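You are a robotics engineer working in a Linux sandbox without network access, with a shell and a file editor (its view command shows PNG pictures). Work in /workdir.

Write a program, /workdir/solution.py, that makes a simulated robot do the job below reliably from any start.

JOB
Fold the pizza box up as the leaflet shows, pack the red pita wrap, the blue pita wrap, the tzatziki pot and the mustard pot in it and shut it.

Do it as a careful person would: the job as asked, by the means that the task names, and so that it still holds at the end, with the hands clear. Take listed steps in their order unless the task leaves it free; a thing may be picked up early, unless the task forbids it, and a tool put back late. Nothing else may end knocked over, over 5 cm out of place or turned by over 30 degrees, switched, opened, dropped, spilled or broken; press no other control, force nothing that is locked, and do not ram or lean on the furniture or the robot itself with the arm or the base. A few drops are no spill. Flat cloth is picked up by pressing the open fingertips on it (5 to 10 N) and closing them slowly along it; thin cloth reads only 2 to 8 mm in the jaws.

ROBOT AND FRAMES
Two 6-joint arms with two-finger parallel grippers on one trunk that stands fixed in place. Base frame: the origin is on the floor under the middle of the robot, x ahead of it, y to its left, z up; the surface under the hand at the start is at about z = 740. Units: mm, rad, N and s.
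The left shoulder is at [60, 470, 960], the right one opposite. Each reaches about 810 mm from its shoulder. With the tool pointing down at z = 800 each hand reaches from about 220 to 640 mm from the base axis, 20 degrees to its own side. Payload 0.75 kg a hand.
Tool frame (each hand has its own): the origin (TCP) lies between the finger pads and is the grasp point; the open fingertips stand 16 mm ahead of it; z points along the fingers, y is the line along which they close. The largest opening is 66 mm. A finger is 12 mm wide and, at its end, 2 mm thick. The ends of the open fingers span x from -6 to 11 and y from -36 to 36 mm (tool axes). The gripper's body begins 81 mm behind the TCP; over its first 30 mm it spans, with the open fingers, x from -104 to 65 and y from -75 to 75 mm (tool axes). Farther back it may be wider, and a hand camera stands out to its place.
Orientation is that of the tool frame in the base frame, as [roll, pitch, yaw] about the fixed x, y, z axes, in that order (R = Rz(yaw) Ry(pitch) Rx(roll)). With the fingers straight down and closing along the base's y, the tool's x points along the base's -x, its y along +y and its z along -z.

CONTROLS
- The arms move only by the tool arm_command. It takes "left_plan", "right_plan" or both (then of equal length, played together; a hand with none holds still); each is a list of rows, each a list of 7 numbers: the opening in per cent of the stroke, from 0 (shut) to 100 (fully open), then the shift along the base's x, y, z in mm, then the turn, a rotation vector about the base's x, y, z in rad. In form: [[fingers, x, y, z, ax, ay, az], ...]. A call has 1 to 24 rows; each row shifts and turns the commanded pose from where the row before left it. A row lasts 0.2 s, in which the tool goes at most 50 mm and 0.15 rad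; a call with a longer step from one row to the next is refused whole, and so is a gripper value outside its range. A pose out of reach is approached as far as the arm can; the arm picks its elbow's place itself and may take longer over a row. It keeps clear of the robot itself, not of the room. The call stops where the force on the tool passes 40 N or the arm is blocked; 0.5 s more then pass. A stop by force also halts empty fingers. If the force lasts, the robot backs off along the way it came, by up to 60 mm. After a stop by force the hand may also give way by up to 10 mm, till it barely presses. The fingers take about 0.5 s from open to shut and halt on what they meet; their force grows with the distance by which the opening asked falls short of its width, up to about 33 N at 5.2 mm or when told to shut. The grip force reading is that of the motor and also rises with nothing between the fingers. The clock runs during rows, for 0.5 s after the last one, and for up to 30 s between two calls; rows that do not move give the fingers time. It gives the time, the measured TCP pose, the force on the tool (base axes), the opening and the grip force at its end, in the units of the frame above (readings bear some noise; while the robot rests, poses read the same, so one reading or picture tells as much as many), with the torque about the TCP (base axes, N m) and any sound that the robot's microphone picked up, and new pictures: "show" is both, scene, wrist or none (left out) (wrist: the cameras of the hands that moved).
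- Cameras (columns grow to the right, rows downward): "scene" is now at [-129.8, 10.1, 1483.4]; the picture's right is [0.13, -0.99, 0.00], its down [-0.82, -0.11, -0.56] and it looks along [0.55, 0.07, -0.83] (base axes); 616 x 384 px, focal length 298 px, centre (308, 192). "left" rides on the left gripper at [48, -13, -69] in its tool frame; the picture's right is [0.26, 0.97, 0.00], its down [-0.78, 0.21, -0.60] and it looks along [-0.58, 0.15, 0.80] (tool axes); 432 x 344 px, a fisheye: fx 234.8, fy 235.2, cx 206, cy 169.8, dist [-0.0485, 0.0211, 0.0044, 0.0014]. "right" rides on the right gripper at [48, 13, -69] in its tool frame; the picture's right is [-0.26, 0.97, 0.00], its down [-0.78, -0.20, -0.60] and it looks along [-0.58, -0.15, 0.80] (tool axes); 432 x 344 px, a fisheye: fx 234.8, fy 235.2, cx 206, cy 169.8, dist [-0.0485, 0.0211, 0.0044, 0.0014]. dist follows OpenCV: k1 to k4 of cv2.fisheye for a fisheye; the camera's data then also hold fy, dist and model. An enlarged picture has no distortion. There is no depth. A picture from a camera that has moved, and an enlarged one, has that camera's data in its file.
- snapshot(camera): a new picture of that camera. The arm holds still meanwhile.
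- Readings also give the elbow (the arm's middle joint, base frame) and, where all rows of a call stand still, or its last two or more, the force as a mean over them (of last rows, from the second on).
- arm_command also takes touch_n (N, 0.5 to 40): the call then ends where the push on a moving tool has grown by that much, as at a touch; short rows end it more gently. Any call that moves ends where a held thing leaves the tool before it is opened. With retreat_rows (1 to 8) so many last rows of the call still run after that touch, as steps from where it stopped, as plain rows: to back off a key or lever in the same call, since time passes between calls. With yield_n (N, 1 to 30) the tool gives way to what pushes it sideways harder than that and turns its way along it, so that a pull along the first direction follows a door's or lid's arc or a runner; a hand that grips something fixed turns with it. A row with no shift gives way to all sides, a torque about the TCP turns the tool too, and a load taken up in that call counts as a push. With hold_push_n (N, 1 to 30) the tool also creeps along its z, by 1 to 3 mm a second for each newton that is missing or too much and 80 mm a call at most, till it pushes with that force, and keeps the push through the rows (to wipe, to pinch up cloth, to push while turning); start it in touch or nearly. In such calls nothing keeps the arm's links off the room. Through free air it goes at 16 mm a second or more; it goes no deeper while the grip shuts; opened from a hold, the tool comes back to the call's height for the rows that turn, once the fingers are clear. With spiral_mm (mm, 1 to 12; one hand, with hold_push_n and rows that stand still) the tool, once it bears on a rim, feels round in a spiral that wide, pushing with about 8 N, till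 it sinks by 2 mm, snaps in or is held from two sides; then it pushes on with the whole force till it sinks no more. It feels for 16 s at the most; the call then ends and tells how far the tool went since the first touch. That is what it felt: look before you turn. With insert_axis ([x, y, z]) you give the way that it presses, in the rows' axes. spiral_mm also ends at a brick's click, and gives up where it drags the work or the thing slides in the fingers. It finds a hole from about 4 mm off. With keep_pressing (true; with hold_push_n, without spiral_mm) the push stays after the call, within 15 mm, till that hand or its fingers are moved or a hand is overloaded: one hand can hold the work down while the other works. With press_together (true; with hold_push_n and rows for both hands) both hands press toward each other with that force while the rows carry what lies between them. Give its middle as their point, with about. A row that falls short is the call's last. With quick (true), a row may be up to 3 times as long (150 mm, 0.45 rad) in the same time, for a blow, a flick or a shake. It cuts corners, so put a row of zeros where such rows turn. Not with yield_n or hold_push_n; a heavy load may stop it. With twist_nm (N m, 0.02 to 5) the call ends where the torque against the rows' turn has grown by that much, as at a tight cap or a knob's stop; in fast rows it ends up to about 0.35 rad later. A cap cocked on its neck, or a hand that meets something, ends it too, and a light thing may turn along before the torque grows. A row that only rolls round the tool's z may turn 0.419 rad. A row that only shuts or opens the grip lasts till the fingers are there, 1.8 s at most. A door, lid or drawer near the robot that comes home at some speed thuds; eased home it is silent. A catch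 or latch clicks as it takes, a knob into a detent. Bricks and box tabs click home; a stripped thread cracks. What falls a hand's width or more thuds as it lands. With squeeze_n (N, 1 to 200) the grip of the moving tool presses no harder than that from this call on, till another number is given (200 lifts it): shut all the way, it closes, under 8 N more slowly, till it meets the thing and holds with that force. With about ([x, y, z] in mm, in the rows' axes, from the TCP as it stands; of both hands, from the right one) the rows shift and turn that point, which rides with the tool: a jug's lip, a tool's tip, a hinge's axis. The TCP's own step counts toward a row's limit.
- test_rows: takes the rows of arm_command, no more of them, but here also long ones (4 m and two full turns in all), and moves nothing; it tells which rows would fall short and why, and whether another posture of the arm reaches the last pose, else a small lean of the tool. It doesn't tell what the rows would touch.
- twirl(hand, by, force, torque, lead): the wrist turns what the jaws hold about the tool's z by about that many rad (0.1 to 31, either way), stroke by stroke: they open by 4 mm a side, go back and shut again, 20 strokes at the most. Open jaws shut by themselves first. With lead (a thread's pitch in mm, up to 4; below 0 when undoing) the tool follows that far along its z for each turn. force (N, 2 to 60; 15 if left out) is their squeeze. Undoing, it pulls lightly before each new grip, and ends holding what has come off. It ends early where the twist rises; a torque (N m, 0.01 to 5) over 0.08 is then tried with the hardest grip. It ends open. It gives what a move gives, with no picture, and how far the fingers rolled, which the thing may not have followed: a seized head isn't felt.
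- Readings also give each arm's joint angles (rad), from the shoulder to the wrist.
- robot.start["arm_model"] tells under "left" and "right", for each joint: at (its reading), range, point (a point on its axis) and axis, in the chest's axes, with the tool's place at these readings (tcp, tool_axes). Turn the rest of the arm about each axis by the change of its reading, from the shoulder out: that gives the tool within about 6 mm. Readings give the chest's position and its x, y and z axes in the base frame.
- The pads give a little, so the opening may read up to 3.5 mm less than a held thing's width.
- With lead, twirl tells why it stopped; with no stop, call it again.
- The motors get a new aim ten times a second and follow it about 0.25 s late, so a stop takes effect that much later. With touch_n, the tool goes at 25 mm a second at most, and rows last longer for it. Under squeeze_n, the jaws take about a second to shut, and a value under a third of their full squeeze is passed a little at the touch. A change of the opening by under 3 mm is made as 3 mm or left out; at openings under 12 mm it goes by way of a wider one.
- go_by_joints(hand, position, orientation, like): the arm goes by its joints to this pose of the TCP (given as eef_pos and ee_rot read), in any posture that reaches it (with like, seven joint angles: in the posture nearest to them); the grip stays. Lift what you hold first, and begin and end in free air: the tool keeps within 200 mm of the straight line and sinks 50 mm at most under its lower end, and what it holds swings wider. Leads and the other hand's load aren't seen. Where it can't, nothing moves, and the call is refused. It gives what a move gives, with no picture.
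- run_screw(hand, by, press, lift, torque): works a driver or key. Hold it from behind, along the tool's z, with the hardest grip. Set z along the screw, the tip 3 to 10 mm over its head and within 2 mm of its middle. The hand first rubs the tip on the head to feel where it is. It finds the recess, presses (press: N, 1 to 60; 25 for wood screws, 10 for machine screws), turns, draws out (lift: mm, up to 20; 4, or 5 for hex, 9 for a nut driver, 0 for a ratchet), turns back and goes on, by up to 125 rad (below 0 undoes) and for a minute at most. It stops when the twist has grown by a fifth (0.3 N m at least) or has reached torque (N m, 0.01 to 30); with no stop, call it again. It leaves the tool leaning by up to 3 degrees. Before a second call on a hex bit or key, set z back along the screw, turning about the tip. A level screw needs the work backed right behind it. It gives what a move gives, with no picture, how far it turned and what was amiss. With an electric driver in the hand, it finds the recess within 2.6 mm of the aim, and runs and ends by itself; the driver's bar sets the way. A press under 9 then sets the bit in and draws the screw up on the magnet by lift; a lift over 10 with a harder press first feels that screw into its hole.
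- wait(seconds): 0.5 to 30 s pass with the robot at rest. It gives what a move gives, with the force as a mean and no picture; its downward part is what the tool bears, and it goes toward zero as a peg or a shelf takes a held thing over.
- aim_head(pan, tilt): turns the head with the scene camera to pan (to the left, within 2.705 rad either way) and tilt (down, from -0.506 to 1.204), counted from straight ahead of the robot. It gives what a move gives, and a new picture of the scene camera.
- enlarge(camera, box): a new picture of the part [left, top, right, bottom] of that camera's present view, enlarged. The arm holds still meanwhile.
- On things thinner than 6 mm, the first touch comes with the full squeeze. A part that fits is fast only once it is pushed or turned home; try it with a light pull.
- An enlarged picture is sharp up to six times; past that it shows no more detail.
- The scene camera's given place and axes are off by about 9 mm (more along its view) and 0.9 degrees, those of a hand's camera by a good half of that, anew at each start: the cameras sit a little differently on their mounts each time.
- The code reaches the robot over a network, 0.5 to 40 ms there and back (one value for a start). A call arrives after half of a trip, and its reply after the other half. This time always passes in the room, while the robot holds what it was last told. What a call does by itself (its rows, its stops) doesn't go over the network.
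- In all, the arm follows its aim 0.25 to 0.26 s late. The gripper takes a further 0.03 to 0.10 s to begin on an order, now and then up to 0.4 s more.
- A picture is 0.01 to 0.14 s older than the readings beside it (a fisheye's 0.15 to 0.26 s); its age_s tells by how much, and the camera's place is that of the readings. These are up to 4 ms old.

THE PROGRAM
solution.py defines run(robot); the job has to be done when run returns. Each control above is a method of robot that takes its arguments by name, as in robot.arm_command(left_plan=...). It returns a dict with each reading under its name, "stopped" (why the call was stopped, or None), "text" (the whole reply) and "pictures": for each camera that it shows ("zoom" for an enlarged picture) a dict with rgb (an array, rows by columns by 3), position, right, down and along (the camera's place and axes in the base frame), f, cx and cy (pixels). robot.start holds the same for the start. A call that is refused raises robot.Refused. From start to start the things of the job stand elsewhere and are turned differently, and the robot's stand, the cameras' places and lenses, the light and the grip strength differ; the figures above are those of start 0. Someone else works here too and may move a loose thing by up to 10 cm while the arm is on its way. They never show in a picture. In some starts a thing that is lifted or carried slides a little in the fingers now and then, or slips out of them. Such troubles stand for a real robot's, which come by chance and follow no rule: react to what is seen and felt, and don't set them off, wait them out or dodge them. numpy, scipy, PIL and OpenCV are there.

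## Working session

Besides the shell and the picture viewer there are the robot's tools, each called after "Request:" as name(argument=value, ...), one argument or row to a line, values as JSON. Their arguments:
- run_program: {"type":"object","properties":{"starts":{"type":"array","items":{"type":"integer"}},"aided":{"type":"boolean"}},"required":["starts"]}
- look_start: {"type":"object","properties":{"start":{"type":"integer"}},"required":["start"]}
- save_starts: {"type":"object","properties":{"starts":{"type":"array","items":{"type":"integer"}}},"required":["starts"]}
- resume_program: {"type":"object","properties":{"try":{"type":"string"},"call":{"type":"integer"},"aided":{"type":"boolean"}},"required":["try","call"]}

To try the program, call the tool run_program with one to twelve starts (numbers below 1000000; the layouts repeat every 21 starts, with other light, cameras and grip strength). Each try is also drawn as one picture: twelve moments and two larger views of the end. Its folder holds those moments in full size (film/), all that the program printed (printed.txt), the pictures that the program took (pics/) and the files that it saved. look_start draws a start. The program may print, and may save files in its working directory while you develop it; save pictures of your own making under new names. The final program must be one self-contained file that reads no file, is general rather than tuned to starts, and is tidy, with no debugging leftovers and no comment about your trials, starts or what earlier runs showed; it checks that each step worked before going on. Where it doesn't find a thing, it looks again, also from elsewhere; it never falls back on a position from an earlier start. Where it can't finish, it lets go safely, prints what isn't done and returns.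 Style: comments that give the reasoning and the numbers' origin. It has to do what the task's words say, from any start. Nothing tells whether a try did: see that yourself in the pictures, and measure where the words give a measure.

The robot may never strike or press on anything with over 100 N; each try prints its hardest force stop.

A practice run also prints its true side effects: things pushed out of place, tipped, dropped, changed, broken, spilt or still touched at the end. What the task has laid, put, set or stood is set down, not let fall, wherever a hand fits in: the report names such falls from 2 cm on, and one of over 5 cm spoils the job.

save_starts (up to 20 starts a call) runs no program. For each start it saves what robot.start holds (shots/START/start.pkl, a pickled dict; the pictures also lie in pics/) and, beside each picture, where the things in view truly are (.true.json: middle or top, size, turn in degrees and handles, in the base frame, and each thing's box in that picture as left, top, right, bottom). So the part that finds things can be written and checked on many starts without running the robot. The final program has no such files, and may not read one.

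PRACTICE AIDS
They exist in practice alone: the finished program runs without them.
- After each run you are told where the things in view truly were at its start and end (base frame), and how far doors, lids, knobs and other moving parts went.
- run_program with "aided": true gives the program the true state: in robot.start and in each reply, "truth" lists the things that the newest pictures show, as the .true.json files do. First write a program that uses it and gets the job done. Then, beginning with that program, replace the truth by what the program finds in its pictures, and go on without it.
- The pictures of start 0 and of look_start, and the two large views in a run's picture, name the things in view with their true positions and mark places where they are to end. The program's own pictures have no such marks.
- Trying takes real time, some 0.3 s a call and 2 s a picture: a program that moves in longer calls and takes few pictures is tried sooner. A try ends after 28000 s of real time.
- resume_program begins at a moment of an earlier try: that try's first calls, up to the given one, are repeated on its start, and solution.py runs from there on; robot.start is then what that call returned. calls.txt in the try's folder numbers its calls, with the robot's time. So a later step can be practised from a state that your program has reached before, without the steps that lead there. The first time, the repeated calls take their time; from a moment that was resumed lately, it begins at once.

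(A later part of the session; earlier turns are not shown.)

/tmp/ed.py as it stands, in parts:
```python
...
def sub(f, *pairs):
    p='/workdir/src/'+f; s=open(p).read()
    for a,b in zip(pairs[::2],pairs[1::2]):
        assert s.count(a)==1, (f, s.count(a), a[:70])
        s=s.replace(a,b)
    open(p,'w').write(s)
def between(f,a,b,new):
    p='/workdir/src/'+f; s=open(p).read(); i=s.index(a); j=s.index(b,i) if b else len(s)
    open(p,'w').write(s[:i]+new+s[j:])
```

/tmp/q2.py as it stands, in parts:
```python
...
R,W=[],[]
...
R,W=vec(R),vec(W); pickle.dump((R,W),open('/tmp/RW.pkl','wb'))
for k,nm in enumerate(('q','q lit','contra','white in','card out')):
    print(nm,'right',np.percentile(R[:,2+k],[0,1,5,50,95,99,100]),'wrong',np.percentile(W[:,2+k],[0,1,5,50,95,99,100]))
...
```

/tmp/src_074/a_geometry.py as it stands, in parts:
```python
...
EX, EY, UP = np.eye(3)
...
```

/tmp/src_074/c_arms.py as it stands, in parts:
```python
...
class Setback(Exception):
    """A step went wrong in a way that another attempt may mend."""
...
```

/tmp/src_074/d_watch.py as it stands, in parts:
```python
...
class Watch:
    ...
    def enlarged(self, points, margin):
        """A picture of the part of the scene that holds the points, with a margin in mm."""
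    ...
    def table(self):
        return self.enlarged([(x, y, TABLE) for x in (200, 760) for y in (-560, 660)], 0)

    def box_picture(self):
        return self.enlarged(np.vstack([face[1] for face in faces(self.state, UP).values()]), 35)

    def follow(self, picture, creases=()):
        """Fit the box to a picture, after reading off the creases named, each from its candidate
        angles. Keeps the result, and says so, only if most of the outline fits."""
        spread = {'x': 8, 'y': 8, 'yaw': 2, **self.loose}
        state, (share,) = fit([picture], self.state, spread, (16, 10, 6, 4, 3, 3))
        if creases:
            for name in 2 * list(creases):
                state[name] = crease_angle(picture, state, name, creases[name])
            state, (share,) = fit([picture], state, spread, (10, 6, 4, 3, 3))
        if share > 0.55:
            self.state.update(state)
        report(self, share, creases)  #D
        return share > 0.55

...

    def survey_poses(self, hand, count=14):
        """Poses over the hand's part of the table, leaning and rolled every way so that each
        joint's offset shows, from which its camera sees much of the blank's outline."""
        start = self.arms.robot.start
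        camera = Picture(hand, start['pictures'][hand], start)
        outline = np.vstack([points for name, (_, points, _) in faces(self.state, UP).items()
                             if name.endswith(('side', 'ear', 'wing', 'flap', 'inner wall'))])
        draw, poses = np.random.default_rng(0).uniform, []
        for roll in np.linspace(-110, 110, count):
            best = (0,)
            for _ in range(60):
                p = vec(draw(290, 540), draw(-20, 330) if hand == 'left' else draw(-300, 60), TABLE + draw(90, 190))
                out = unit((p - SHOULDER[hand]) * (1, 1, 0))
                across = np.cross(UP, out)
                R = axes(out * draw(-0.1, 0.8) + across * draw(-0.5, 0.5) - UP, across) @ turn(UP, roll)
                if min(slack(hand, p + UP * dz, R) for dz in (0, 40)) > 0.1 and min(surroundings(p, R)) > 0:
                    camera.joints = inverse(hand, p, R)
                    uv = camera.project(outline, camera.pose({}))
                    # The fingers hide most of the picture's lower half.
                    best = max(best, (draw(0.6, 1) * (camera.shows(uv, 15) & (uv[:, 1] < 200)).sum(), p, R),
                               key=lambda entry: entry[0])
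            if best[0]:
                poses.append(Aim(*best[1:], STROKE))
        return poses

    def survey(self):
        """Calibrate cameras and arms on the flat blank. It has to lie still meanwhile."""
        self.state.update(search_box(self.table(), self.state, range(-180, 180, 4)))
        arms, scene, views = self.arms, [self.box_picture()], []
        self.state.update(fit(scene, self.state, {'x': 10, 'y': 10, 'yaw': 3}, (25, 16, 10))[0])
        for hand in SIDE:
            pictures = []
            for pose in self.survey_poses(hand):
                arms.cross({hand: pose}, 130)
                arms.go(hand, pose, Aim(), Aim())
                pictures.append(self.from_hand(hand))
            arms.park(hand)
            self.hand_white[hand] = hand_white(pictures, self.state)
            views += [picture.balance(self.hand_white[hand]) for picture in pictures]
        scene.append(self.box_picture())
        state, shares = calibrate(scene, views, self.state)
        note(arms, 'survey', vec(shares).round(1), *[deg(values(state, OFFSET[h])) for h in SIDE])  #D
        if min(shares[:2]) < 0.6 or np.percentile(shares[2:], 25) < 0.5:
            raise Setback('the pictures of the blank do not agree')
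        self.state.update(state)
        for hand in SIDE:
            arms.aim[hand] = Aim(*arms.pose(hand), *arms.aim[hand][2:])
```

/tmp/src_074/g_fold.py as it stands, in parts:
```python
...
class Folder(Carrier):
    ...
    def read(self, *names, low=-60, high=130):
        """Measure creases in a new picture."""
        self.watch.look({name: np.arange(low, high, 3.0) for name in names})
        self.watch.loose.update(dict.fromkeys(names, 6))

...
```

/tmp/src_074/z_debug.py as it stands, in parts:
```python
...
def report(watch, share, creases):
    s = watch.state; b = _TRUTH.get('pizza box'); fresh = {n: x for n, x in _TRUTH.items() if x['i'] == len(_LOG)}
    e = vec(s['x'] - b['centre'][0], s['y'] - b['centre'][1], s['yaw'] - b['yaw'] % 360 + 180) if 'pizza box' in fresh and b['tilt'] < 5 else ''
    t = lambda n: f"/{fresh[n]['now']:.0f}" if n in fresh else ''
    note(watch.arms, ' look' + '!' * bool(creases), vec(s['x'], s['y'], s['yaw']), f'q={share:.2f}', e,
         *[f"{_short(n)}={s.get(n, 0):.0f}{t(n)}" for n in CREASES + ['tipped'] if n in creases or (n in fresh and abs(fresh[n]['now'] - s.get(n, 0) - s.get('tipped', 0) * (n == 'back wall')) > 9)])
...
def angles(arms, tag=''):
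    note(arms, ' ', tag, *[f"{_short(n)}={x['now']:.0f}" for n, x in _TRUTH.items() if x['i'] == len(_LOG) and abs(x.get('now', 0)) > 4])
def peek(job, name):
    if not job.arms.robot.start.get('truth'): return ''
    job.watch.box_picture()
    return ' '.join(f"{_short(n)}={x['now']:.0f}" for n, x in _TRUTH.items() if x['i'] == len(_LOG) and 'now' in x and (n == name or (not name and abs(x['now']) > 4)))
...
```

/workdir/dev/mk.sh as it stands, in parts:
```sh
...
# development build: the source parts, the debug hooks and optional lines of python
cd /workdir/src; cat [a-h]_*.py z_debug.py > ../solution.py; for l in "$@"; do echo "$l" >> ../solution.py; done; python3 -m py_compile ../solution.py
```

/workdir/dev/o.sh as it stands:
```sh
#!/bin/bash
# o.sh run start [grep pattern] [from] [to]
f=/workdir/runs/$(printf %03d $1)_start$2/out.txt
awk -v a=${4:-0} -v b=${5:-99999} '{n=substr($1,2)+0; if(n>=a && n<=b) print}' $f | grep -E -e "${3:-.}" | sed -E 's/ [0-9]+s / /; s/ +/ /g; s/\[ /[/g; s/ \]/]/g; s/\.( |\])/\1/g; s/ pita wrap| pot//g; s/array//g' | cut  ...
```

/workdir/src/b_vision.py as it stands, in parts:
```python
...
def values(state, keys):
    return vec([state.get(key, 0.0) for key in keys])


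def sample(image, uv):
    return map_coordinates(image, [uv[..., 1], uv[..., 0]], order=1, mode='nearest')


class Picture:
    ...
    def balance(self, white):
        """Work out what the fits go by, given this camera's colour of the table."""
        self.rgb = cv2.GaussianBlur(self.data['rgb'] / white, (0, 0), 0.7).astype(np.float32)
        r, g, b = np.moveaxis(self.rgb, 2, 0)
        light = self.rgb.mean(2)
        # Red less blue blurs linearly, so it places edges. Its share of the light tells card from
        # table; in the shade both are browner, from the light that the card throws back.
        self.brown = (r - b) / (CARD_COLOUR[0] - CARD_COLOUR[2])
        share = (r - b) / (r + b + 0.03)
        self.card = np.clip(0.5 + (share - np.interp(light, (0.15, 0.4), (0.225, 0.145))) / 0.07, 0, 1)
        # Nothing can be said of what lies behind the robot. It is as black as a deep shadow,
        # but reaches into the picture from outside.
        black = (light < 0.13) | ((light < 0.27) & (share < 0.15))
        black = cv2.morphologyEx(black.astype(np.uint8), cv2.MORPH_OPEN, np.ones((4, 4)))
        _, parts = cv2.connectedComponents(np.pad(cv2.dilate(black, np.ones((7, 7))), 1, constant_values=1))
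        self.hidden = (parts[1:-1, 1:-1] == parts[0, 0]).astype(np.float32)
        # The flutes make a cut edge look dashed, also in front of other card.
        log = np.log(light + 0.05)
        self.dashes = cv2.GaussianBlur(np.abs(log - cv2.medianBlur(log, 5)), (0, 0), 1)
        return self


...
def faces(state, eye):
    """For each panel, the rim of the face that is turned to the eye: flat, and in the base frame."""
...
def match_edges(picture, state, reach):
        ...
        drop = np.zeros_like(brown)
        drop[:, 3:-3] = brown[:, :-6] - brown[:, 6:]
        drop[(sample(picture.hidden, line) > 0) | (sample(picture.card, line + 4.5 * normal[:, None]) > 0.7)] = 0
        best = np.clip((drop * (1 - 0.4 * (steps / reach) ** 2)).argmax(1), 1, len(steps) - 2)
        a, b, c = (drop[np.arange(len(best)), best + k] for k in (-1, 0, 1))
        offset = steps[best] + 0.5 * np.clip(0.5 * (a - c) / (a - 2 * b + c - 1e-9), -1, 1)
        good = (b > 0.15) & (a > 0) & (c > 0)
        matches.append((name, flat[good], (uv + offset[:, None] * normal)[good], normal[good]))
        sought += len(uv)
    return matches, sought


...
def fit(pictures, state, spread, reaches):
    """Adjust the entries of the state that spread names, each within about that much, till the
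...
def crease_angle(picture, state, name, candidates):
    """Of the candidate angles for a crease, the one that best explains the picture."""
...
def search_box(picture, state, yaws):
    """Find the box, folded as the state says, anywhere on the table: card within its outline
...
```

```bash
cd /workdir && python3 - <<'E'
exec(open('/workdir/dev/ed.py').read())
sub('b_vision.py','''        sought += len(uv)
''','''        # In deep shade, or behind the grey forearm, an edge need not show.
        sought += (good | (sample(picture.light, uv + 5 * normal) > 0.4)).sum()
''','''        light = self.rgb.mean(2)
        # Red less''','''        self.light = light = self.rgb.mean(2)
        # Red less''')
between('d_watch.py','    def follow(','    def survey_poses','''    def follow(self, state, creases):
        """Fit the box from a first guess to a new picture, after reading off the creases named, each
        from its candidate angles. Keeps the result, and says so, only if most of the outline fits."""
        picture, spread = self.box_picture(state), {'x': 8, 'y': 8, 'yaw': 2, **self.loose}
        state, (share,) = fit([picture], state, spread, (16, 10, 6, 4, 3, 3))
        if creases:
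            for name in 2 * list(creases):
                state[name] = crease_angle(picture, state, name, creases[name])
            state, (share,) = fit([picture], state, spread, (10, 6, 4, 3, 3))
        if share > 0.64:
            self.state.update(state)
        report(self, share, creases)  #D
        return share > 0.64

    def look(self, creases=()):
        """Bring the box's place up to date. If it is not where it was, search the whole table."""
        if not self.follow(self.state, creases):
            found = search_box(self.table(), self.state, self.state['yaw'] + np.arange(-40, 41, 4))
            if not self.follow(found, creases):
                raise Setback('the box is not to be seen as expected')

''')
sub('d_watch.py','''    def box_picture(self):
        return self.enlarged(np.vstack([face[1] for face in faces(self.state, UP).values()]), 35)''','''    def box_picture(self, state):
        return self.enlarged(np.vstack([face[1] for face in faces(state, UP).values()]), 35)''',
'[self.box_picture()], []','[self.box_picture(self.state)], []','scene.append(self.box_picture())','scene.append(self.box_picture(self.state))')
sub('z_debug.py','job.watch.box_picture()','job.watch.box_picture(job.state)')
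s=open('/tmp/q2.py').read().replace("for k,nm in enumerate(('q','q lit','contra','white in','card out')):","for k,nm in enumerate(('q',)):")
s+="\nprint(R[np.argsort(R[:,2])[:8],:3], [(W[:,2]>t).mean() for t in (.55,.6,.64,.7)])"
open('/tmp/q2.py','w').write(s)
E
python3 /tmp/q2.py; bash dev/o.sh 74 0 . 395 | cut -c1-190
```

```text
q right [0.68 0.69 0.74 0.94 1.   1.   1.  ] wrong [0.   0.   0.02 0.18 0.53 0.66 0.74]
222 382
[[  0.   451.     0.68]
 [ 15.   663.     0.68]
 [  0.   425.     0.69]
 [  7.   763.     0.7 ]
 [  0.   447.     0.71]
 [ 15.   709.     0.71]
 [  6.   724.     0.71]
 [  6.   768.     0.73]] [np.float64(0.03926701570680628), np.float64(0.020942408376963352), np.float64(0.013089005235602094), np.float64(0.002617801047120419)]
#397 front raised 1.7 [2.7 -5 6.5] Fwall=90
#402 look! [403.3 141.9 0.9] q=0.75 [7.3 -4.1 -0.1] Fwall=47/50 FFear=74/85
#402 == roll the front wall over
#405 landed ('left', ([4.6, 0.3, 1.2]))
#408 creased [-3.2 -2.7 3.6] [1.1 1.3 8.2] NFear=91 Iwall=16 Wtop=76 Nside=88 Fwall=88 NBear=84 Fside=88 FBear=89 FFear=89
#410 STOP stopped in row 6 (left hand): the held thing left the tool; the commanded pose is now the measured one
#410 SETBACK roll the front wall over stopped in row 6 (left hand): the held thing left the tool; the commanded pose is now the measured one
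#414 == roll the front wall over
#416 look [403.3 141.9 0.9] q=0.31 [4.3 27.9 -0.1] Wtop=7/52 Iwall=11/22 FFear=74/88 NFear=78/87
#418 look [405.9 109.7 0.5] q=0.68 [6.9 -4.3 -0.5] Wtop=7/52 Iwall=11/22 FFear=74/88 NFear=78/87
#418 SETBACK roll the front wall over the box was moved
#419 == roll the front wall over
#421 look [406.1 109.7 0.5] q=0.69 [7.1 -4.3 -0.5] Wtop=7/52 Iwall=11/22 FFear=73/88 NFear=78/87
#423 landed ('right', ([-0.4, -3.4, -3.4]))
#425 look [405.6 108.9 0.5] q=0.63 [6.6 -4.1 -0.5] Wtop=7/52 Iwall=11/22 FFear=73/87 NFear=78/87
#431 creased [6 -2.7 6.2] [-5.6 4.4 12.5] NFear=88 Iwall=33 Wtop=81 Nside=90 Fwall=68 NBear=84 Fside=90 FBear=88 FFear=88
#434 rolled [-2.3 3.2 -12.9] NFear=92 Iwall=98 Wtop=32 Nside=92 Fwall=91 NBear=84 Fside=92 FBear=88 FFear=102
#440 rubbed 40.9 [-1.7 107 2.7] NFear=89 Iwall=79 Wtop=42 Nside=91 Fwall=61 NBear=84 Fside=92 FBear=88 FFear=89
#442 SETBACK roll the front wall over the inner wall does not go home
#445 == roll the front wall over
#447 look [404.1 105.8 0.8] q=0.67 [7.1 -4.2 -0.2] Wtop=7/42 Iwall=11/54 FFear=73/88 NFear=78/88
#449 landed ('right', ([-3.5, -0.5, -2]))
#451 look [403.7 105.5 0.8] q=0.64 [6.7 -4.5 -0.2] Wtop=7/42 Iwall=11/54 FFear=73/88 NFear=78/88
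#457 creased [6.4 -2.2 4.4] [-7.4 5.7 16.5] NFear=89 Iwall=68 Wtop=54 Nside=91 Fwall=52 NBear=84 Fside=92 FBear=88 FFear=89
#459 STOP stopped in row 4 (left hand): the force on the tool passed its limit at 48 N (the readings are from after the stop); the commanded pose is now the mea
#459 SETBACK roll the front wall over stopped in row 4 (left hand): the force on the tool passed its limit at 48 N (the readings are from after the stop); the commanded pose is now the measu
```

```bash
cd /workdir && bash dev/o.sh 74 12 . 225 315 | cut -c1-170; for s in 2 6 15; do echo "--- $s"; n=$(grep '== fold the back wall' runs/074_start$s/out.txt | head -1 | cut -d'#' -f2 | cut -d' ' -f1); bash dev/o.sh 74 $s . $n $((n+75)) | grep -v 'leg\|drag\|find' | head -16 | cut -c1-130; done
```

```text
#225 find mustard [591 -438.1 23.2] 1.0 err [-5 -1.1] 0 z=756.0 tilt=0
#227 look [394.6 135.8 2.4] q=0.97 [1.6 -1.2 -0.6]
#229 landed ('right', ([2.7, 1.9, 5.4]))
#230 drag (([-0.2, 30.6, 2.9]), ([0., -0., -1])) (([31.2, -249.7, 3.8]), ([0., 0., -1]))
#231 leg (([11.6, 10.3]), ([-0.1, -2.8, -0.1]), ([-1.3, -2.9, 3.7])) (([-0.2, 8.7]), ([-1 , -1.2, -0]), ([0.2, -1.4, 6.9]))
#232 look [404.4 147.1 0.6] q=0.99 [1.4 -0.9 -0.4]
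#235 look [405.5 149.2 0.6] q=0.96 [1.5 -0.8 -0.4]
#237 look [405.4 149 0.6] q=0.97 [1.4 -1 -0.4]
#239 landed ('right', ([-1.9, -2.1, -1.9]))
#241 look [405.1 148.7 0.5] q=0.93 [2.1 -1.3 -0.5]
#248 stroke near side short=-0.4 F=19 Nside=160
#253 look! [407.5 146.1 -0.7] q=0.84 [1.5 -0.9 -0.7] Nside=96/95
#253 == fold the far side
#254 look [407.7 146.1 -0.7] q=0.84 [1.7 -0.9 -0.7]
#263 stroke far side short=0.7 F=29 Fside=152
#268 look! [398 147.9 2.6] q=0.87 [2 -1.1 -0.4] Fside=92/95
#268 == fold the near front ear
#269 look [397.8 147.9 2.6] q=0.87 [1.8 -1.1 -0.4]
#270 look! [397.9 147.9 2.7] q=0.88 [1.9 -1.1 -0.3] NFear=-43/-44
#276 ear near front ear from -53 96 lag=[0.1 -2.8 0.6] NFear=126
#282 look! [397.5 147.4 2.7] q=0.81 [2.5 -0.6 -0.3] NFear=72/74
#282 == fold the far front ear
#283 look [397.5 147.4 2.7] q=0.82 [2.5 -0.6 -0.3]
#284 look! [397.5 147.4 2.7] q=0.83 [2.5 -0.6 -0.3] FFear=-45
#287 landed ('left', ([-9.7, -3.4, -23.2]))
#288 STOP stopped in row 3 (left hand): the force on the tool passed its limit at 43 N (the readings are from after the stop); the commanded pose is now the mea
#288 SETBACK fold the far front ear stopped in row 3 (left hand): the force on the tool passed its limit at 43 N (the readings are from after the stop); the commanded pos
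#291 == fold the far front ear
#292 look [398.4 147.2 2.4] q=0.88 [2.4 -0.8 -0.6]
#293 look! [398.4 147.2 2.4] q=0.87 [2.4 -0.8 -0.6] FFear=-43/-42
#295 look [398.4 147 2.4] q=0.88 [2.4 -1 -0.6]
#297 landed ('right', ([2.4, 1.4, 2.6]))
#299 look [398.5 146.8 2.4] q=0.82 [2.5 -1.2 -0.6]
#302 STOP stopped in row 4 (left hand): the force on the tool passed its limit at 44 N (the readings are from after the stop); the commanded pose is now the mea
#302 SETBACK fold the far front ear stopped in row 4 (left hand): the force on the tool passed its limit at 44 N (the readings are from after the stop); the commanded pos
#306 == fold the far front ear
#307 look [400 146.5 1.8] q=0.86 [2 -0.5 -0.2]
#308 look! [400 146.5 1.8] q=0.85 [2 -0.5 -0.2] FFear=-40/-40
#310 look [400.1 146.3 1.8] q=0.88 [2.1 -0.7 -0.2]
#312 landed ('right', ([1.1, -1.7, -1.8]))
#314 look [400.1 146.5 1.7] q=0.79 [2.1 -0.5 -0.3]
--- 2
#515 == fold the back wall
#516 look [405.5 148.7 -0.3] q=0.84 [2.5 -2.3 -1.3]
#518 look [405.6 148.7 -0.3] q=0.83 [2.6 -2.3 -1.3]
#525 look [405.3 148.7 -0.2] q=0.84 [2.3 -2.3 -1.2]
#527 landed ('right', ([1.2, 3.3, 3.6]))
#530 look [410.6 104.7 0.1] q=0.78 [1.6 -3.3 -0.9]
#532 look [410.9 80.6 0.2] q=0.78 [1.9 -2.4 -0.8]
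#535 look [411.1 80 0.1] q=0.80 [2.1 -3 -0.9]
#537 look [411 80 0.1] q=0.76 [2 -3 -0.9]
#539 landed ('right', ([-1.4, -3.8, -2.2]))
#541 look [410.9 79.6 0.1] q=0.78 [1.9 -2.4 -0.9]
#542 look! [410.9 79.6 0.1] q=0.79 [1.9 -2.4 -0.9] tipped=0
#549 look! [409.8 78.2 0.2] q=0.85 [0.8 -3.8 -0.8] tipped=1
#549 SETBACK fold the back wall the tipped stands at only 1 degrees
#552 == fold the back wall
#553 look! [409.5 78.5 0.3] q=0.81 [0.5 -3.5 -0.7] tipped=1
--- 6
#455 == fold the back wall
#456 look [402.7 145.8 0.1] q=0.78 [0.7 3.8 -0.9]
#458 look [402.7 145.6 0.1] q=0.79 [0.7 3.6 -0.9]
#465 look [402.4 145.7 0.2] q=0.75 [0.4 3.7 -0.8]
#470 look [408.8 103.7 0.1] q=0.74 [-0.2 2.7 0.1]
#472 look [413.1 80.7 -0.1] q=0.70 [0.1 2.7 -0.1]
#475 look [414.2 80.2 -0.3] q=0.71 [0.2 3.2 -0.3]
#477 look [414.3 80.1 -0.3] q=0.70 [0.3 3.1 -0.3]
#481 look [414.1 79.6 -0.3] q=0.69 [1.1 2.6 -0.3]
#482 look! [414.1 79.7 -0.3] q=0.71 [1.1 2.7 -0.3] tipped=0
#489 look! [412.2 77.8 -0] q=0.80 [-0.8 1.8 -0] tipped=1
#489 SETBACK fold the back wall the tipped stands at only 1 degrees
#492 == fold the back wall
#493 look! [412.3 78.4 -0.1] q=0.73 [-0.7 2.4 -0.1] tipped=1
#500 look! [411.4 77.3 0] q=0.81 [-0.6 2.3 0] tipped=1
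#500 SETBACK fold the back wall the tipped stands at only 1 degrees
--- 15
#441 == fold the back wall
#442 look [406.8 144.7 -0.4] q=0.77 [0.8 3.7 -0.4]
#444 look [406.9 144.8 -0.4] q=0.75 [0.9 3.8 -0.4]
#451 look [406.7 144.5 -0.4] q=0.75 [0.7 3.5 -0.4]
#453 landed ('right', ([1.5, 3.4, 2.6]))
#456 look [409.4 101.3 0.2] q=0.70 [0.4 3.3 0.2]
#458 look [412.3 80.3 0.1] q=0.72 [0.3 3.3 0.1]
#461 look [412.9 80.3 0] q=0.73 [0.9 3.3 0]
#463 look [413 80.2 0] q=0.71 [1 3.2 0]
#467 look [412.9 79.6 -0] q=0.71 [0.9 3.6 -0]
#468 look! [413 79.7 -0.1] q=0.66 [1 3.7 -0.1] tipped=0
#475 look! [410.1 78.1 0.5] q=0.91 [-1.9 2.1 0.5] tipped=5
#475 SETBACK fold the back wall the tipped stands at only 5 degrees
#478 == fold the back wall
#479 look! [410 78.1 0.5] q=0.86 [-2 2.1 0.5] tipped=4
#486 look! [408.9 77.5 0.7] q=0.90 tipped=88
```

```bash
cd /workdir; ls; wc -l src/*; cat dev/mk.sh; cat src/c_arms.py
```

```text
__pycache__
dev
pics
runs
shots
solution.py
src
start0
v
  209 src/a_geometry.py
  248 src/b_vision.py
  106 src/b_wares.py
  180 src/c_arms.py
  105 src/d_watch.py
  210 src/e_bench.py
  237 src/f_carry.py
  529 src/g_fold.py
   36 src/h_run.py
    8 src/x_collect.py
   73 src/z_debug.py
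 1941 total
#!/bin/bash
# development build: the source parts, the debug hooks and optional lines of python
cd /workdir/src; cat [a-h]_*.py z_debug.py > ../solution.py; for l in "$@"; do echo "$l" >> ../solution.py; done; python3 -m py_compile ../solution.py


# ------------------------------------------------------------------------------ moving

class Setback(Exception):
    """A step went wrong in a way that another attempt may mend."""


class Stuck(Exception):
    """The job cannot be finished."""


# Where a hand is truly to be, its opening, and the force with which it is to push (a vector
# in the base frame). None keeps what was asked before.
Aim = namedtuple('Aim', 'p R gap push', defaults=(None,) * 4)
NO_PUSH, NOTHING = np.zeros(3), np.zeros((0, 3))

# The joints as measured by loading them: stiffness in N m/rad, sag under the arm's own weight
# in rad per metre of lever, and the dead band of their friction.
STIFFNESS = vec(190, 230, 200, 75, 200, 20)
SAG = rad(vec(0, 3.1, 0.8, 1.9, 4.5, 0))
DEAD_BAND = rad(vec(0.15, 0.42, 0.35, 0.2, 0.28, 0.1))
SHOULDER_DEAD_BAND = rad(1.475)     # more of it per metre of lever


class Arms:
    """Takes the hands to true poses. The rows of arm_command are relative to a command that the
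    soft joints never quite reach, so that command is kept track of here and is set ahead of
    the aim by the sag, the friction and the give under the force wanted."""

    def __init__(self, robot, state):
        self.robot, self.state, self.reply = robot, state, robot.start
        self.clicks = 0
        if RESUME: self.aim = {}; return  #D
        self.aim, self.command, self.play = {}, {}, {}
        for hand in SIDE:
            self.aim[hand] = Aim(gap=min(self.gap(hand), STROKE))
            self.start_over(hand)
            self.command[hand] = self.command_for(hand, inverse(hand, *self.pose(hand)), NO_PUSH)

    def call(self, control, **arguments):
        try:
            reply = getattr(self.robot, control)(**arguments)
        except self.robot.Refused as refusal:
            raise Setback(f'{control} was refused: {refusal}')
        if 'left_eef_pos' in reply:
            self.reply = reply
        self.clicks += str(reply.get('heard')).count('click')
        record(self, control, arguments, reply)  #D
        return reply

    def wait(self, seconds):
        self.call('wait', seconds=seconds)

    def gap(self, hand):
        return self.reply[hand + '_finger_gap']

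    def pose(self, hand):
        """True pose of the TCP."""
        return forward(hand, inverse(hand, *read_pose(self.reply, hand)) + values(self.state, OFFSET[hand]))

    def lag(self, hand):
        return self.aim[hand].p - self.pose(hand)[0]

    def start_over(self, hand):
        """After a stop, the robot's command is where the hand stands."""
        self.aim[hand] = Aim(*self.pose(hand), self.aim[hand].gap, NO_PUSH)
        self.command[hand], self.play[hand] = read_pose(self.reply, hand), np.zeros(6)

    def trim(self, hand):
        """Put what a hand in free air is off its aim down to the command; the next row mends it."""
        (p, R), aim, (command_p, command_R) = self.pose(hand), self.aim[hand], self.command[hand]
        self.command[hand] = command_p + p - aim.p, R @ aim.R.T @ command_R

    def command_for(self, hand, q, push):
        J, R = forward(hand, q, jacobian=True), forward(hand, q)[1]
        # The weight is taken to act 110 mm behind the TCP.
        lever = -(J[2] - 110 * np.cross(J[3:].T, R[:, 2])[:, 2]) / 1000
        band = DEAD_BAND + SHOULDER_DEAD_BAND * lever[1] * np.eye(6)[1]
        give = J[:3].T @ push / 1000 / STIFFNESS
        return forward(hand, q + give - SAG * lever + band * self.play[hand] - values(self.state, OFFSET[hand]))

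    def rows_to(self, hand, goal, count):
        """Rows that take a hand in a straight line from its aim to the goal."""
        start, rows = self.aim[hand], []
        swing, q = rotvec(goal.R @ start.R.T), inverse(hand, start.p, start.R)
        for k in np.arange(1, count + 1) / count:
            before, q = q, inverse(hand, start.p + k * (goal.p - start.p), rot(k * swing) @ start.R)
            if q is None or before is None or (q < JOINT_MIN).any() or (q > JOINT_MAX).any() or norm(q - before) > 1.5:
                raise Setback(f'the {hand} hand cannot reach {goal.p.round()}')
            push = start.push + k * (goal.push - start.push)
            # A joint sticks on the side it last came from; under load it creeps off it.
            self.play[hand] = np.clip((q - before) / rad(0.04) if push.any()
                                      else self.play[hand] + (q - before) / rad(0.1), -1, 1)
            (p0, R0), (p1, R1) = self.command[hand], self.command_for(hand, q, push)
            self.command[hand] = p1, R1
            rows.append(np.r_[100 * goal.gap / STROKE, p1 - p0, rotvec(R1 @ R0.T)])
        self.aim[hand] = goal
        return rows

    def plan(self, paths, step, swing):
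        """Rows for each hand along its path of aims, at most step mm and swing rad a row."""
        rows = {hand: [] for hand in paths}
        for i in range(max(map(len, paths.values()))):
            goals, count = {}, 1
            for hand, path in paths.items():
                now = self.aim[hand]
                goal = Aim(*(old if new is None else new for old, new in zip(now, path[min(i, len(path) - 1)])))
                goals[hand] = goal._replace(gap=np.clip(goal.gap, 0, STROKE))
                needed = max(norm(goal.p - now.p) / step, norm(rotvec(goal.R @ now.R.T)) / swing,
                             norm(goal.push - now.push) / 6)
                count = max(count, int(np.ceil(needed - 1e-6)))
            for hand in paths:
                rows[hand] += self.rows_to(hand, goals[hand], count)
        # The corrections may have lengthened a row beyond the limit of 50 mm and 0.15 rad.
        parts = np.max([[1 + int(max(norm(row[1:4]) / 49, norm(row[4:]) / 0.148)) for row in rows[hand]]
                        for hand in rows], 0)
        return {hand: [np.r_[row[0], row[1:] / n].tolist() for row, n in zip(rows[hand], parts) for _ in range(n)]
                for hand in rows}

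    def move(self, paths, step=25, swing=0.1, **options):
        """Move one hand or both, each through its list of aims."""
        before = dict(self.aim), dict(self.command), dict(self.play)
        try:
            rows = self.plan(paths, step, swing)
        except Setback:
            self.aim, self.command, self.play = before
            raise
        for first in range(0, max(map(len, rows.values())), 24):
            plans = {hand + '_plan': rows[hand][first:first + 24] for hand in rows}
            reply = self.call('arm_command', **plans, **options)
            trouble = reply['stopped'] or ('out of reach' in reply['text'] and 'a pose was out of reach')
            if trouble:
                for hand in SIDE if 'force on the tool' in trouble else paths:
                    self.start_over(hand)
                raise Setback(trouble)

    def go(self, hand, *aims, **options):
        self.move({hand: list(aims)}, **options)

    def lift(self, hand, by):
        self.go(hand, Aim(push=NO_PUSH), Aim(self.aim[hand].p + UP * by), step=12)

    def cross(self, goals, height, obstacles=NOTHING):
        """Rise to the height over the table and go straight to above the goals. The hand turns as
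        its joints allow, not the shortest way. It keeps 50 mm above the obstacles' points within
        130 mm, which is room for a leaning hand with a wrap in it."""
        def raised(p):
            near = obstacles[norm(obstacles[:, :2] - p[:2], axis=1) < 130]
            return vec(*p[:2], max(p[2], TABLE + height, *near[:, 2] + 50))

        paths = {}
        for hand, goal in goals.items():
            now = self.aim[hand]
            a, b = raised(now.p), raised(goal.p)
            # An arm that is stretched draws in as it rises.
            inward = unit((SHOULDER[hand] - a) * (1, 1, 0))
            a = next((a + inward * d for d in range(0, 101, 10) if slack(hand, a + inward * d, now.R) > -0.03), a)
            qa, qb = inverse(hand, a, now.R), inverse(hand, b, goal.R)
            if qa is None or qb is None:
                raise Setback(f'the {hand} hand cannot pass that high')
            count = 1 + int(max(np.abs(qb - qa).max() / 0.12, norm(b - a) / 35))
            paths[hand] = [Aim(a, push=NO_PUSH)] + [Aim(raised(a + k * (b - a)), forward(hand, qa + k * (qb - qa))[1], goal.gap)
                                                    for k in np.arange(1, count + 1) / count]
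        self.move(paths, step=42, swing=0.14)

    def descend(self, goals):
        """Come straight down to the goals, mending the error twice on the way."""
        self.move({hand: [Aim(goal.p + UP * dz, goal.R, goal.gap) for dz in (30, 26, 20, 15)]
                   for hand, goal in goals.items()}, step=42, swing=0.14)
        for hand in goals:
            self.trim(hand)
        self.move({hand: [goal._replace(push=NO_PUSH)] for hand, goal in goals.items()}, step=4)
        note(self, 'landed', *[(h, self.lag(h)) for h in goals if norm(self.lag(h)) > 2.5], quiet=True)  #D
        for hand in goals:
            self.trim(hand)

    def park(self, *hands, height=130, obstacles=NOTHING):
        """Put hands where they hide nothing on the table from the scene camera."""
        self.cross({hand: Aim(vec(330, 470 * SIDE[hand], 950), tool((0, 1))) for hand in hands}, height, obstacles)
```

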